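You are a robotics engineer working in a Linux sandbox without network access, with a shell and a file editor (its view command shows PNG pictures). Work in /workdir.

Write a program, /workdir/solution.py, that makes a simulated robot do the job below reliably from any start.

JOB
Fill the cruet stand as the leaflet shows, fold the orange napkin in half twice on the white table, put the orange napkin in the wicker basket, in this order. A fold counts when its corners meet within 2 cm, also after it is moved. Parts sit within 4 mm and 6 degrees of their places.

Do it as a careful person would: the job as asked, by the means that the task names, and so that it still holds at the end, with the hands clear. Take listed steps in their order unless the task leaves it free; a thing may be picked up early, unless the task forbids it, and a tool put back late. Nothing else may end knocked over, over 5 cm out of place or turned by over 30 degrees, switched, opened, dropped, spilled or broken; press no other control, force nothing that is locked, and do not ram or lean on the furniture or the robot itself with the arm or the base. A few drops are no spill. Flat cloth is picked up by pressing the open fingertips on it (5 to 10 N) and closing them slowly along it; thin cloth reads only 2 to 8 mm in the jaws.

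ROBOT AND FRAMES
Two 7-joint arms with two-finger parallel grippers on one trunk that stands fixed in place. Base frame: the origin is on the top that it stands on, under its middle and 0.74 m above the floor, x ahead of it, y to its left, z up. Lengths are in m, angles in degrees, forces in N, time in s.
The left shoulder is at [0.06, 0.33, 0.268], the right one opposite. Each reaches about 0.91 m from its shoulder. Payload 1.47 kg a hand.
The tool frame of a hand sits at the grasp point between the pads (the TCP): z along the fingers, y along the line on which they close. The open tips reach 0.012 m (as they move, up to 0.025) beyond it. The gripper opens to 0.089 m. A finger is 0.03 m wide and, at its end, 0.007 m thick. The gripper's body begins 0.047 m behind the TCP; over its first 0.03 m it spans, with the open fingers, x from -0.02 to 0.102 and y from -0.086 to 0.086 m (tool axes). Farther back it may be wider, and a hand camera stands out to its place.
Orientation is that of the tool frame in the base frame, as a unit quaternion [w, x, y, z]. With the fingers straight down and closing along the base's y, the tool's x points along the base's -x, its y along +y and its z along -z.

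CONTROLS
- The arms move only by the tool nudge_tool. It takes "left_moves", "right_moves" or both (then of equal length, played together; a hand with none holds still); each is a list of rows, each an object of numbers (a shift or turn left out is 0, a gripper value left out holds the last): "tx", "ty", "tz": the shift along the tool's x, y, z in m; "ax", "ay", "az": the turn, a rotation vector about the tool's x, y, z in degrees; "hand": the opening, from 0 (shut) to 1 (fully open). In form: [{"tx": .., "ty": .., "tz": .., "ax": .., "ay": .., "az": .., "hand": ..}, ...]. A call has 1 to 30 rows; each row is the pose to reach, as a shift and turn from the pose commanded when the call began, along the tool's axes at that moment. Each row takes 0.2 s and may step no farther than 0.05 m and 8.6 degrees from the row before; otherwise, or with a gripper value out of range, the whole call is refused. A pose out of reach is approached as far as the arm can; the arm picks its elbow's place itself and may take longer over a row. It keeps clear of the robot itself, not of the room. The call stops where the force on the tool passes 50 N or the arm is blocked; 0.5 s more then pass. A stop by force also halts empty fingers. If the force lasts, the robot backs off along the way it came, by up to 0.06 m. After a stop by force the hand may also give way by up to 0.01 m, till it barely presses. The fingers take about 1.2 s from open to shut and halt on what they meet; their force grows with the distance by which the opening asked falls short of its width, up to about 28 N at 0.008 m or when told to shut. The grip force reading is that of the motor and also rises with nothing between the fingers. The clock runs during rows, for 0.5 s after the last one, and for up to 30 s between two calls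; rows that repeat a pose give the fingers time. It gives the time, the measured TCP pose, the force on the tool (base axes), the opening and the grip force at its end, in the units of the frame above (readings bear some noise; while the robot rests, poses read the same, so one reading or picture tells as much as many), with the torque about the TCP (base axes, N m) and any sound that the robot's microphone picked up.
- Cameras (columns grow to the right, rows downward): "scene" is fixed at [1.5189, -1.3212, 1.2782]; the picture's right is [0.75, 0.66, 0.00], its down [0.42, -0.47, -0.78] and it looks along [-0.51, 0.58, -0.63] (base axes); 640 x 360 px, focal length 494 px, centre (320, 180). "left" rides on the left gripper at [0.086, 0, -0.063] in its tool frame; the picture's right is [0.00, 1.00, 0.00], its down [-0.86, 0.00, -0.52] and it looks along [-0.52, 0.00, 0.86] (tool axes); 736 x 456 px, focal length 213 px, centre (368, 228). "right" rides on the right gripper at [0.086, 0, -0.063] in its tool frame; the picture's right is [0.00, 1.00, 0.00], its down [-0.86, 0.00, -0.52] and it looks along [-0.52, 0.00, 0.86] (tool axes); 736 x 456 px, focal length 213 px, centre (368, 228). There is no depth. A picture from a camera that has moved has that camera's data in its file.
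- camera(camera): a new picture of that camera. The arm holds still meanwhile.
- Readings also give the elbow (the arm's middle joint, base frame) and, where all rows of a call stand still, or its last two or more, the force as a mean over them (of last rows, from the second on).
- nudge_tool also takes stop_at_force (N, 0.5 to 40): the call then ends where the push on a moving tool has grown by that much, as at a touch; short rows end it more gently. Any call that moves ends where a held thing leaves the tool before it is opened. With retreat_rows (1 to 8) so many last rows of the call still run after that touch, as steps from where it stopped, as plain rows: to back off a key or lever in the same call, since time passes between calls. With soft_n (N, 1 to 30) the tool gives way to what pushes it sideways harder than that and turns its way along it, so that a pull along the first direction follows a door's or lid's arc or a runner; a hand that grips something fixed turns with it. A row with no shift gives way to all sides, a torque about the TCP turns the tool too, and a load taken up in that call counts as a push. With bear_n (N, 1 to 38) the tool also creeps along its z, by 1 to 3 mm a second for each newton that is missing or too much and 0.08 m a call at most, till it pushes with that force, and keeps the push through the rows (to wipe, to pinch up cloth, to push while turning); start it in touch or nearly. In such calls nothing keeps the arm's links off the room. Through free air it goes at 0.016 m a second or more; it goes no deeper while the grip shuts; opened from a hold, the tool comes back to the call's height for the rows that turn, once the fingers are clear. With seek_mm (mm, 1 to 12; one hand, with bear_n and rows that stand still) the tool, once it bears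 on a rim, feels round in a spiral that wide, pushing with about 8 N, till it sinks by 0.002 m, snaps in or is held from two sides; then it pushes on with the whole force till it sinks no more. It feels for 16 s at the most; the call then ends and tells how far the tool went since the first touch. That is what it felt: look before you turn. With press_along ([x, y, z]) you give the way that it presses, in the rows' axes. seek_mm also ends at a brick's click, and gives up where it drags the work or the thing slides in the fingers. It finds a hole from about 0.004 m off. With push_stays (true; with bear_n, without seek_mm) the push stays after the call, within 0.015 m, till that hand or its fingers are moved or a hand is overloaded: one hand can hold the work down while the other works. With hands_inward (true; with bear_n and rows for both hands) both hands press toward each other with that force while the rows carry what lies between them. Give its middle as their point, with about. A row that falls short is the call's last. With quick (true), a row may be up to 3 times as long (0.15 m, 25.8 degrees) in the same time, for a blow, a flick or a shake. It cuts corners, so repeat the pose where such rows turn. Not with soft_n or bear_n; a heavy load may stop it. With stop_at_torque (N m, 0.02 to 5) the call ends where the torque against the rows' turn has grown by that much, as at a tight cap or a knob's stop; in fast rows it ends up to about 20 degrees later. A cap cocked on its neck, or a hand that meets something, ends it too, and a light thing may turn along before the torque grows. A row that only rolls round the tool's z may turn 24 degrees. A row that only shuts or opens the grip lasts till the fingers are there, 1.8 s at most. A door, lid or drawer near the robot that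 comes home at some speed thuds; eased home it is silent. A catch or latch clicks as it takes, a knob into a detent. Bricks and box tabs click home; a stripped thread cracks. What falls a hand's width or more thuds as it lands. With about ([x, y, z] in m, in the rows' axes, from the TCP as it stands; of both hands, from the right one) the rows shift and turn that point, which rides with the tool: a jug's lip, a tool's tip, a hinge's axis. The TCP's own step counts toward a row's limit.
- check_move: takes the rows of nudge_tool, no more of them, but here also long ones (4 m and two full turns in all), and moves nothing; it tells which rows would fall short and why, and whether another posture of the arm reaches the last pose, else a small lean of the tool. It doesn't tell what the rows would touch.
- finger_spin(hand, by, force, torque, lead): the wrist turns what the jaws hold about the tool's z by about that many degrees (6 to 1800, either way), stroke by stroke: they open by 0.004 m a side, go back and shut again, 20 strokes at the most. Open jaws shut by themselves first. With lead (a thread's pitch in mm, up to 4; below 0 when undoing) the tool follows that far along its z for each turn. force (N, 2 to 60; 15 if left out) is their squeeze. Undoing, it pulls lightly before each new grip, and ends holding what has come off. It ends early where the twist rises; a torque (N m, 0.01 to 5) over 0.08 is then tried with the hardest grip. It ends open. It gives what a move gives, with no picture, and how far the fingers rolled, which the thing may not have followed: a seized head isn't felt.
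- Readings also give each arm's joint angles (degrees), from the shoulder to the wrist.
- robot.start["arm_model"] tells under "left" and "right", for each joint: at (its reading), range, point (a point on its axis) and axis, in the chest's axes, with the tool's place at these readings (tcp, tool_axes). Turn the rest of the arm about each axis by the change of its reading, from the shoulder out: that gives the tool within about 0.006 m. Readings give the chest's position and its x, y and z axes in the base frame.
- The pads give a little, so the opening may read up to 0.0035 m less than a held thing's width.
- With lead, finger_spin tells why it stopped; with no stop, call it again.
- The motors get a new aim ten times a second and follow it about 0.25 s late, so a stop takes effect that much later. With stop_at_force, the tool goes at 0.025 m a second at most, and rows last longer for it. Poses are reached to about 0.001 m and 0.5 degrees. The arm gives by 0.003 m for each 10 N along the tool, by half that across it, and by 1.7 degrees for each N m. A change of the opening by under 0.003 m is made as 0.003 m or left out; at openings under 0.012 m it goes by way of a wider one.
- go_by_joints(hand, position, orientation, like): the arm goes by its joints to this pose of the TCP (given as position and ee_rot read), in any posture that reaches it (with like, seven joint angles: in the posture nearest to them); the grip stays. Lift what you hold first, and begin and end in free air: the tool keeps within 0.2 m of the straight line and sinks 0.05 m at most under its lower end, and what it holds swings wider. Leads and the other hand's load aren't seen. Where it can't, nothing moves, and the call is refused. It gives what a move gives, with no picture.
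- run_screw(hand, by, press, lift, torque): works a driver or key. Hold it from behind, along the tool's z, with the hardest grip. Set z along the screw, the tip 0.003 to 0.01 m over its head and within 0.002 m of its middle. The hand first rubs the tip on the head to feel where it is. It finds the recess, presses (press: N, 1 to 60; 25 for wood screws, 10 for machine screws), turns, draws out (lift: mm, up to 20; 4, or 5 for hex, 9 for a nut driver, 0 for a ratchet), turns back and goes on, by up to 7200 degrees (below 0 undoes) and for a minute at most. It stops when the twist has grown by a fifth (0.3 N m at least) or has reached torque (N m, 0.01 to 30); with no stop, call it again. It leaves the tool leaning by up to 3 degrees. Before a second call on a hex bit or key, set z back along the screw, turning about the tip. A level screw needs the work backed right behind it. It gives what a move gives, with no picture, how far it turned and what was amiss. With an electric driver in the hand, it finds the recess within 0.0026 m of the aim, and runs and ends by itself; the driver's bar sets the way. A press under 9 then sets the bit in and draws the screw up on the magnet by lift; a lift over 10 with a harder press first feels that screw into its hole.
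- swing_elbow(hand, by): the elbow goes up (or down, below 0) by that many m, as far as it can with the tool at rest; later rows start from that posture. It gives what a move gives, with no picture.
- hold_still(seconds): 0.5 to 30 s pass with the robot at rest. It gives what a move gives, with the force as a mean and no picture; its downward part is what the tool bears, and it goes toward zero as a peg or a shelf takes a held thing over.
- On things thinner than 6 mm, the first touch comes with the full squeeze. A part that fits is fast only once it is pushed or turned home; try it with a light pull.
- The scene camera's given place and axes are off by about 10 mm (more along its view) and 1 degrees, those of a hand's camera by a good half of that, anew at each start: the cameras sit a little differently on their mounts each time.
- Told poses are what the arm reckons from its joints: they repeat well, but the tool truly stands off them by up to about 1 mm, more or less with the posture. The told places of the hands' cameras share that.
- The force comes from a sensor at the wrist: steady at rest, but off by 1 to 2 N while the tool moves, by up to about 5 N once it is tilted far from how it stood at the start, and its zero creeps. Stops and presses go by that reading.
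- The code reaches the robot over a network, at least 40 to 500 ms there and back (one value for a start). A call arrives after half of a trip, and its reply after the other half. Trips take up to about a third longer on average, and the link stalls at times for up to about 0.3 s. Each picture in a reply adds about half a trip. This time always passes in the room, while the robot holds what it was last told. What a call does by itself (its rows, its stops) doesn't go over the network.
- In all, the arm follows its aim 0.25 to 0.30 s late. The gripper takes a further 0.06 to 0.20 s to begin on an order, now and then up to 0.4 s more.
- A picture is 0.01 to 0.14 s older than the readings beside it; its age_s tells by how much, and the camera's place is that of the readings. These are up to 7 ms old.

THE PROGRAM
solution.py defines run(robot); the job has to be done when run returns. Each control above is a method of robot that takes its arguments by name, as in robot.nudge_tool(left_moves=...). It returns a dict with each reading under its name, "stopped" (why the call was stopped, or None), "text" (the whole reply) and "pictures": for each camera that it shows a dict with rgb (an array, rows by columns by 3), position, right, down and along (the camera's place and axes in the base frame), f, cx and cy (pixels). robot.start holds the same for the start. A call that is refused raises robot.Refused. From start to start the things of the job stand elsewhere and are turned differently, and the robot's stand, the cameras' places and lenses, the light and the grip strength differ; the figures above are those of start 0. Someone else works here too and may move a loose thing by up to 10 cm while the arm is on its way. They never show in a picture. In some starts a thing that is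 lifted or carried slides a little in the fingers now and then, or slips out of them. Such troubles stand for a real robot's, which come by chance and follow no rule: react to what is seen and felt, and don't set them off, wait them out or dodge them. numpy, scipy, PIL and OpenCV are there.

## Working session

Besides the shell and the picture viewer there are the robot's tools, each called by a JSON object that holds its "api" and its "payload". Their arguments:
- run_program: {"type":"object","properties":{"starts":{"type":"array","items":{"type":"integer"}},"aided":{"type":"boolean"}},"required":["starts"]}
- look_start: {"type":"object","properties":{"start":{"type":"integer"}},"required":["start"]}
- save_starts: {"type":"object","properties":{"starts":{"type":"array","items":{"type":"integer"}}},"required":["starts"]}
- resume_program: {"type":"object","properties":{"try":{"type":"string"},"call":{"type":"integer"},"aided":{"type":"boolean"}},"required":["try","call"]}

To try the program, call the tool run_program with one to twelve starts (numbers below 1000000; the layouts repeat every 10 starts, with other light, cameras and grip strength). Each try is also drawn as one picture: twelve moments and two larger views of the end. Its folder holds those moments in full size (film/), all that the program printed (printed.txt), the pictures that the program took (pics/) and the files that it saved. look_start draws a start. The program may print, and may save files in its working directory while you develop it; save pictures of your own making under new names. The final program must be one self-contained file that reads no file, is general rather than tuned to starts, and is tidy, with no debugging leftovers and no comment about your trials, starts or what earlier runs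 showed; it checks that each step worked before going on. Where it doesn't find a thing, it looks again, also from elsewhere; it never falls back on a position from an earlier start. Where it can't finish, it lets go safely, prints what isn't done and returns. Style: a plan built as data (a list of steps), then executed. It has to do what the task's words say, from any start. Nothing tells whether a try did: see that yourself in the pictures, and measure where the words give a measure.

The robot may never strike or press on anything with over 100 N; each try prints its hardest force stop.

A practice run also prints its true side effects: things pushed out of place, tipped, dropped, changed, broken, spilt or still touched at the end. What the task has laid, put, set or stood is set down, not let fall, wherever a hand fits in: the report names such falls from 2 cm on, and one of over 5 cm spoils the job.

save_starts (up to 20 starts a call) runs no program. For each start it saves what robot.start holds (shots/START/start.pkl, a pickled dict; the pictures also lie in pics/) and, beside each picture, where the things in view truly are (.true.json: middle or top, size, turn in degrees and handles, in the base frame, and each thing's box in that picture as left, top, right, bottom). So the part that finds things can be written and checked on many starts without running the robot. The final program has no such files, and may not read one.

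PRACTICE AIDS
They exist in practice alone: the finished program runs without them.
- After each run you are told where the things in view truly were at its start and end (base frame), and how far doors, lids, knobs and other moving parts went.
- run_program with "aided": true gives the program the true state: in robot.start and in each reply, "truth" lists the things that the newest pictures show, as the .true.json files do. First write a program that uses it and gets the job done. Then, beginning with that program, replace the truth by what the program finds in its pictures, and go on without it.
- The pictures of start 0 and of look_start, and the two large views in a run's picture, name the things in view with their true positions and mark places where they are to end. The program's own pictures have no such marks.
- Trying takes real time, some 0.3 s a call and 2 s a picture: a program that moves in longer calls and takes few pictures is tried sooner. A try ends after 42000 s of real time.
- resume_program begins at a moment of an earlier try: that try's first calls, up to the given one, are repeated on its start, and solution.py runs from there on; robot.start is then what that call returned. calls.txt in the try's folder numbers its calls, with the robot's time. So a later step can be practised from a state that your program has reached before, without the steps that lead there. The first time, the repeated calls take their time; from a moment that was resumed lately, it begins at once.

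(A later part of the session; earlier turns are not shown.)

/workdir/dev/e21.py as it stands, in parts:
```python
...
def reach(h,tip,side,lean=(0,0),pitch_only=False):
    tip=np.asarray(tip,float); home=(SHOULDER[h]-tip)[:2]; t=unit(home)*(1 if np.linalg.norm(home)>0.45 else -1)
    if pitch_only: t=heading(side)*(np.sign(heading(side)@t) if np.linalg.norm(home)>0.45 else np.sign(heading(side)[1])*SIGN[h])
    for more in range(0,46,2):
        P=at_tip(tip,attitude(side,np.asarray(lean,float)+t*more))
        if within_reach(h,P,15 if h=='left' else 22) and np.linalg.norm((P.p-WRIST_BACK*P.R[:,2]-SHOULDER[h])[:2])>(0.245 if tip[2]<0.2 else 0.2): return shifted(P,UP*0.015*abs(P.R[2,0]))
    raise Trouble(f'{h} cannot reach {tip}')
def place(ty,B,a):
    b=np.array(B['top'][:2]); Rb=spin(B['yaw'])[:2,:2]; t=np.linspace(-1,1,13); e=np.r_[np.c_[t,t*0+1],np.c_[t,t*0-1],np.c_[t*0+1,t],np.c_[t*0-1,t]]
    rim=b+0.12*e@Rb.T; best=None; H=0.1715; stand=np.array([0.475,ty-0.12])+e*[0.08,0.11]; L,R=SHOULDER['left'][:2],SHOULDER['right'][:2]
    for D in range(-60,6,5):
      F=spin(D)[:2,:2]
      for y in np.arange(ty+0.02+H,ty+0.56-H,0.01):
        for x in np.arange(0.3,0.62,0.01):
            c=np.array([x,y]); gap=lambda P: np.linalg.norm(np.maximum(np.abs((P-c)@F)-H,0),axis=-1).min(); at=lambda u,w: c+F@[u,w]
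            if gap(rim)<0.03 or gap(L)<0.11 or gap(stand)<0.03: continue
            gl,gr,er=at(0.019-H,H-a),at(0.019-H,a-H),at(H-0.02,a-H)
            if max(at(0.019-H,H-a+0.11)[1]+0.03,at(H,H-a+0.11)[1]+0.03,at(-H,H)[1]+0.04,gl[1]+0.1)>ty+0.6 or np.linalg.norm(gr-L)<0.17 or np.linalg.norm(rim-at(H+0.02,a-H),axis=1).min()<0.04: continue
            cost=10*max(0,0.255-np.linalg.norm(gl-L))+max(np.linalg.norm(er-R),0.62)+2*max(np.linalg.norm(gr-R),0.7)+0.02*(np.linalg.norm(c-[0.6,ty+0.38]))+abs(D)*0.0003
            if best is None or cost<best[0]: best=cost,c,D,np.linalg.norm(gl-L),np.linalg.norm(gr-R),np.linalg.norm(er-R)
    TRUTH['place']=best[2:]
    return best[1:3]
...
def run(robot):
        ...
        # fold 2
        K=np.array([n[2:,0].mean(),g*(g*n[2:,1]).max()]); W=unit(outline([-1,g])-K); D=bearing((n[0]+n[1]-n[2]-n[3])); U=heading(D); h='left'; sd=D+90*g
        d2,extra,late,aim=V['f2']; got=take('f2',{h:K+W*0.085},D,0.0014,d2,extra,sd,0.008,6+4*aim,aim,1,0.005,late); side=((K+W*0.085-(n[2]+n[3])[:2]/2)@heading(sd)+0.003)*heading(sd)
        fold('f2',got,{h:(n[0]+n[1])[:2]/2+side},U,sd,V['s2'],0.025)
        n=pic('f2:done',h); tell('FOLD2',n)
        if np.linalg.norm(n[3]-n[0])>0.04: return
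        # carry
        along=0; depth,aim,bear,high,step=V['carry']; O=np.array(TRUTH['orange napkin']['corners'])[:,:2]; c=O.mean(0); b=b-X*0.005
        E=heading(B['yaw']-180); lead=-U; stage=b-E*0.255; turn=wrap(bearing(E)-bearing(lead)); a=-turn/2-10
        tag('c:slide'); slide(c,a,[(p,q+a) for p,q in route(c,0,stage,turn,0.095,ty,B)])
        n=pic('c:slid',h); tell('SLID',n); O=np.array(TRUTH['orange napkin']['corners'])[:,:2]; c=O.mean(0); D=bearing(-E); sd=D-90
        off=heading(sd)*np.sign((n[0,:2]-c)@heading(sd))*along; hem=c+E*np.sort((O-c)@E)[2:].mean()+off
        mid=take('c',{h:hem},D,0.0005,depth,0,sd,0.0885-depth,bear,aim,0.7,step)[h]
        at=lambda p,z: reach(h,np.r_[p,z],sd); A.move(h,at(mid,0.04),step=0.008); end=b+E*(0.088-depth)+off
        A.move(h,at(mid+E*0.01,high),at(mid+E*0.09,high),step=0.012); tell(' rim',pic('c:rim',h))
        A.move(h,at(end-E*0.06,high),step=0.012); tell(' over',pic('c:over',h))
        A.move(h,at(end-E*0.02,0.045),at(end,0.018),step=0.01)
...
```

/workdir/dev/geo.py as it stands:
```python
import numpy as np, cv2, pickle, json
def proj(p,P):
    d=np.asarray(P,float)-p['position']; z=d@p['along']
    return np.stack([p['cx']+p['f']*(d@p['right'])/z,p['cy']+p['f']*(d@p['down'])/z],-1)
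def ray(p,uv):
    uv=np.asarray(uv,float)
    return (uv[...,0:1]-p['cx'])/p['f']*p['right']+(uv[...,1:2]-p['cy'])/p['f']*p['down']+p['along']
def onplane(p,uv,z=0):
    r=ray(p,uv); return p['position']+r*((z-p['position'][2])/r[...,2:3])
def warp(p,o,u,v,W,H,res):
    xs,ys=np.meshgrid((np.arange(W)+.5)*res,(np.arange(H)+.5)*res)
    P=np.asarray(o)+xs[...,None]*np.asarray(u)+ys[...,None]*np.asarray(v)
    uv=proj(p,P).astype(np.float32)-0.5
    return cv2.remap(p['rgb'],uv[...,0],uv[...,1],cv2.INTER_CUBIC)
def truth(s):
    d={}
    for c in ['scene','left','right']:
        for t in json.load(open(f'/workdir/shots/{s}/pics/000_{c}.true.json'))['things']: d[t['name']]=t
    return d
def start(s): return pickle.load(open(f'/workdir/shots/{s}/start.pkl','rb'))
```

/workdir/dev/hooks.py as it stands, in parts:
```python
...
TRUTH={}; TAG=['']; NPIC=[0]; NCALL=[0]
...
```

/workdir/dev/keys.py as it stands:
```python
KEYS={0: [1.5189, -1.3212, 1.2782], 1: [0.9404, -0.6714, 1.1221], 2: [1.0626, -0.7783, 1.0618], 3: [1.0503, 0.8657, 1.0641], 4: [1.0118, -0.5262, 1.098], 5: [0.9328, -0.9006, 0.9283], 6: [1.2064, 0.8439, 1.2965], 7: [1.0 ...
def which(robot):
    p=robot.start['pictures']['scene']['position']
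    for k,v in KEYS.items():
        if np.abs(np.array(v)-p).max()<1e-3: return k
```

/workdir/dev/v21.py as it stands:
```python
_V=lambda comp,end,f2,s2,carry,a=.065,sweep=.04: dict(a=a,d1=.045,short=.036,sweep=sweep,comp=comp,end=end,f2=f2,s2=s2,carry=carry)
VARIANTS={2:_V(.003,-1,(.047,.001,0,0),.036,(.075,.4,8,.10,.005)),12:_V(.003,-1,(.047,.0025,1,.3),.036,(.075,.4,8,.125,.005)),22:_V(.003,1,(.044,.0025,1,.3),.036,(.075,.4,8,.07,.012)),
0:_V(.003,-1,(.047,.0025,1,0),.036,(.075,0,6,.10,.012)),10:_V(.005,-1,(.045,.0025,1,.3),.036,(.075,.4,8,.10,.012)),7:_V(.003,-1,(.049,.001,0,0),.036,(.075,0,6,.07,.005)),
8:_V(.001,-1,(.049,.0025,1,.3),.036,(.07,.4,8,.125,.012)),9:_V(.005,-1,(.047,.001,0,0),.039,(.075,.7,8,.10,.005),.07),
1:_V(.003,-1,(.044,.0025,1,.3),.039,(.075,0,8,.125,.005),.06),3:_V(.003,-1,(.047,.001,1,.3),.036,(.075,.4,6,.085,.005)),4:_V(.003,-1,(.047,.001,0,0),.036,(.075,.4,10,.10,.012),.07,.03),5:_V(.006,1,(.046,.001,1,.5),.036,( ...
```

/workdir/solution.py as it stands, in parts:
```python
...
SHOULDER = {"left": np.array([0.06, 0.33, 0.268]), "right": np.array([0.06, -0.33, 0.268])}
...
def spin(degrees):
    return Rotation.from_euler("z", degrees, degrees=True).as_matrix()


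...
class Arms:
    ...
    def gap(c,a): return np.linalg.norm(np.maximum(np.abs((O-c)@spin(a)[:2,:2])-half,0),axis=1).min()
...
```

```bash
cd /workdir && cat > /tmp/par.py <<'EOF'
import sys; sys.path.insert(0,'/workdir'); sys.path.insert(0,'/workdir/dev'); import os; os.chdir('/tmp/mock')
from solution import *
from geo import truth
for k in (3,4):
  T=truth(k); ty=T['white table']['top'][1]; B=T['wicker basket inside']; S=T['cruet stand']; a=0.06
  b=np.array(B['top'][:2]); Rb=spin(B['yaw'])[:2,:2]; t=np.linspace(-1,1,25); e=np.r_[np.c_[t,t*0+1],np.c_[t,t*0-1],np.c_[t*0+1,t],np.c_[t*0-1,t]]
  rim=b+0.12*e@Rb.T; H=0.1715; stand=np.array(S['centre'][:2])+e*[0.068,0.11]; L,R=SHOULDER['left'][:2],SHOULDER['right'][:2]
  for D in range(-70,11,10):
      F=spin(D)[:2,:2]; best=None
      for y in np.arange(ty+0.0+H,ty+0.56-H,0.005):
        for x in np.arange(0.25,0.62,0.005):
            c=np.array([x,y]); gap=lambda P: np.linalg.norm(np.maximum(np.abs((P-c)@F)-H,0),axis=-1).min(); at=lambda u,w: c+F@[u,w]
            if gap(rim)<0.025 or gap(L)<0.10 or gap(stand)<0.025: continue
            gl,gr,er=at(0.019-H,H-a),at(0.019-H,a-H),at(H+0.02,a-H)
            if np.linalg.norm(gr-L)<0.165 or np.linalg.norm(gl-L)<0.25 or np.linalg.norm(rim-er,axis=1).min()<0.04: continue
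            cost=np.linalg.norm(er-R)+np.linalg.norm(gr-R)
            if best is None or cost<best[0]: best=cost,*c,np.linalg.norm(gl-L),np.linalg.norm(gr-L),np.linalg.norm(gr-R),np.linalg.norm(er-R),np.linalg.norm(stand-er,axis=1).min()
      print(k,D,np.round(best[1:],3) if best else None)
EOF
python /tmp/par.py
```

```text
3 -70 [0.34  0.357 0.392 0.18  0.801 0.527 0.097]
3 -60 [0.355 0.367 0.387 0.166 0.782 0.559 0.044]
3 -50 [0.365 0.397 0.388 0.165 0.781 0.613 0.016]
3 -40 [0.37  0.432 0.389 0.167 0.784 0.674 0.061]
3 -30 [0.4   0.422 0.373 0.168 0.747 0.718 0.067]
3 -20 [0.405 0.427 0.349 0.169 0.723 0.762 0.095]
3 -10 [0.395 0.422 0.306 0.166 0.688 0.79  0.12 ]
3 0 [0.385 0.402 0.251 0.177 0.644 0.807 0.135]
3 10 [0.42  0.412 0.252 0.236 0.647 0.874 0.197]
4 -70 [0.33  0.392 0.404 0.201 0.834 0.554 0.139]
4 -60 [0.35  0.372 0.386 0.166 0.787 0.56  0.076]
4 -50 [0.385 0.372 0.388 0.166 0.76  0.604 0.038]
4 -40 [0.4   0.387 0.38  0.167 0.745 0.656 0.063]
4 -30 [0.41  0.387 0.357 0.166 0.715 0.697 0.079]
4 -20 [0.39  0.457 0.362 0.166 0.749 0.776 0.171]
4 -10 [0.395 0.452 0.329 0.17  0.718 0.814 0.194]
4 0 [0.38  0.462 0.295 0.169 0.7   0.851 0.236]
4 10 [0.38  0.447 0.25  0.19  0.668 0.877 0.257]
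```

```bash
cd /workdir && python - <<'EOF'
s=open('dev/e21.py').read()
s=s.replace("15 if h=='left' else 22","15 if h=='left' else 19")
s=s.replace("at(0.019-H,a-H),at(H-0.02,a-H)","at(0.019-H,a-H),at(H+0.02,a-H)").replace("np.linalg.norm(gr-L)<0.17","np.linalg.norm(gr-L)<0.165")
s=s.replace("+2*max(np.linalg.norm(gr-R),0.7)","+1.5*max(np.linalg.norm(gr-R),0.69)+5*max(0,np.linalg.norm(er-R)-0.76)")
s=s.replace("np.linalg.norm(rim-at(H+0.02,a-H),axis=1).min()<0.04","np.linalg.norm(np.r_[rim,stand]-er,axis=1).min()<0.05")
s=s.replace("stand=np.array([0.475,ty-0.12])+e*[0.08,0.11]","stand=np.array(TRUTH['cruet stand']['centre'][:2])+e*[0.068,0.11]").replace("np.array([0.475,ty-0.12])+e*[0.08,0.11]","np.array(TRUTH['cruet stand']['centre'][:2])+e*[0.068,0.11]")
s=s.replace("stage=b-E*0.255","stage=b-E*0.265")
open('dev/e21.py','w').write(s)
EOF
cat src/a_base.py dev/keys.py dev/hooks.py dev/v21.py dev/e21.py > solution.py; python dev/mock20.py | sed 's/np.float64//g'
```

```text
2 [(0.033), (0.046), (0.05)] [0.42 0.17] [-30.      0.281   0.511   0.564] [] {'c:go l-basket': 13}
12 [(0.033), (0.046), (0.05)] [0.42 0.17] [-30.      0.281   0.511   0.564] [] {'c:go l-basket': 13}
22 [(0.033), (0.046), (0.029)] [0.42 0.17] [-30.      0.281   0.511   0.564] [] {'c:go l-basket': 13}
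0 [(0.032), (0.04), (0.05)] [0.41 0.27] [-30.      0.291   0.603   0.617] [] {'c:go l-basket': 14}
10 [(0.032), (0.04), (0.05)] [0.41 0.27] [-30.      0.291   0.603   0.617] [] {'c:go l-basket': 14}
7 [(0.03), (0.046), (0.05)] [0.41 0.27] [-30.      0.291   0.603   0.617] [] {'c:go l-basket': 13}
8 [(0.016), (0.028), (0.051)] [0.4  0.14] [-30.      0.262   0.476   0.531] [] {'c:go l-basket': 8}
9 [(0.024), (0.043), (0.05)] [0.42 0.18] [-30.      0.279   0.526   0.574] [] {'c:go l-basket': 13}
1 [(0.033), (0.03), (0.05)] [0.42 0.35] [-35.      0.357   0.694   0.657] [] {'c:go l-basket': 14}
3 [(0.029), (0.035), (0.05)] [0.4  0.43] [-25.      0.357   0.741   0.745] [] {'c:done J7left': -168, 'c:go l-basket': 14}
4 [(0.021), (0.028), (0.05)] [0.4  0.39] [-45.      0.385   0.769   0.65 ] [] {'c:done J7left': -169, 'f1:go r-base': 1, 'f1:pressed r-base': 0, 'f1:pinched r-base': 1, 'c:go l-basket': 14}
5 [(0.033), (0.031), (0.037)] [0.42 0.29] [-35.      0.324   0.641   0.619] [] {'c:go l-basket': 14}
```

```bash
cd /workdir && python - <<'EOF'
s=open('dev/e21.py').read()
s=s.replace("range(-60,6,5)","range(-35,1,5)").replace("ty+0.56-H,0.01)","ty+0.56-H,0.005)").replace("np.arange(0.3,0.62,0.01)","np.arange(0.35,0.5,0.005)").replace("gap(rim)<0.03 or","gap(rim)<0.024 or").replace("er,axis=1).min()<0.05","er,axis=1).min()<0.042")
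s=s.replace("+abs(D)*0.0003","+abs(D)*0.0003+2*max(0,0.035-gap(rim))")
open('dev/e21.py','w').write(s)
EOF
cat src/a_base.py dev/keys.py dev/hooks.py dev/v21.py dev/e21.py > solution.py; python dev/mock20.py | sed 's/np.float64//g'
```

```text
2 [(0.033), (0.052), (0.05)] [0.41 0.18] [-25.      0.257   0.508   0.584] [] {'f1:down r-basket': 11, 'c:go l-basket': 13}
12 [(0.033), (0.052), (0.05)] [0.41 0.18] [-25.      0.257   0.508   0.584] [] {'f1:down r-basket': 11, 'c:go l-basket': 13}
22 [(0.033), (0.052), (0.029)] [0.41 0.18] [-25.      0.257   0.508   0.584] [] {'f1:down r-basket': 11, 'c:go l-basket': 13}
0 [(0.032), (0.038), (0.05)] [0.4  0.25] [-25.      0.26    0.571   0.619] [] {'f1:down r-basket': 13, 'c:go l-basket': 14}
10 [(0.032), (0.038), (0.05)] [0.4  0.25] [-25.      0.26    0.571   0.619] [] {'f1:down r-basket': 13, 'c:go l-basket': 14}
7 [(0.034), (0.038), (0.05)] [0.4  0.25] [-25.      0.263   0.568   0.619] [] {'f1:down r-basket': 10, 'c:go l-basket': 13}
8 [(0.016), (0.028), (0.051)] [0.4  0.18] [-30.      0.262   0.514   0.553] [] {'c:go l-basket': 8}
9 [(0.024), (0.048), (0.05)] [0.42 0.19] [-25.      0.26    0.519   0.595] [] {'f1:down r-basket': 11, 'c:go l-basket': 13}
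1 [(0.03), (0.031), (0.05)] [0.42 0.34] [-35.      0.35    0.688   0.649] [] {'c:go l-basket': 14}
3 [(0.029), (0.039), (0.05)] [0.4  0.42] [-20.      0.337   0.722   0.76 ] [] {'c:done J7left': -168, 'c:go l-basket': 14}
4 [(0.022), (0.024), (0.05)] [0.4  0.38] [-30.      0.341   0.718   0.7  ] [] {'c:done J7left': -169, 'c:go l-basket': 14}
5 [(0.03), (0.031), (0.037)] [0.4  0.28] [-30.      0.287   0.615   0.62 ] [] {'c:go l-basket': 14}
```

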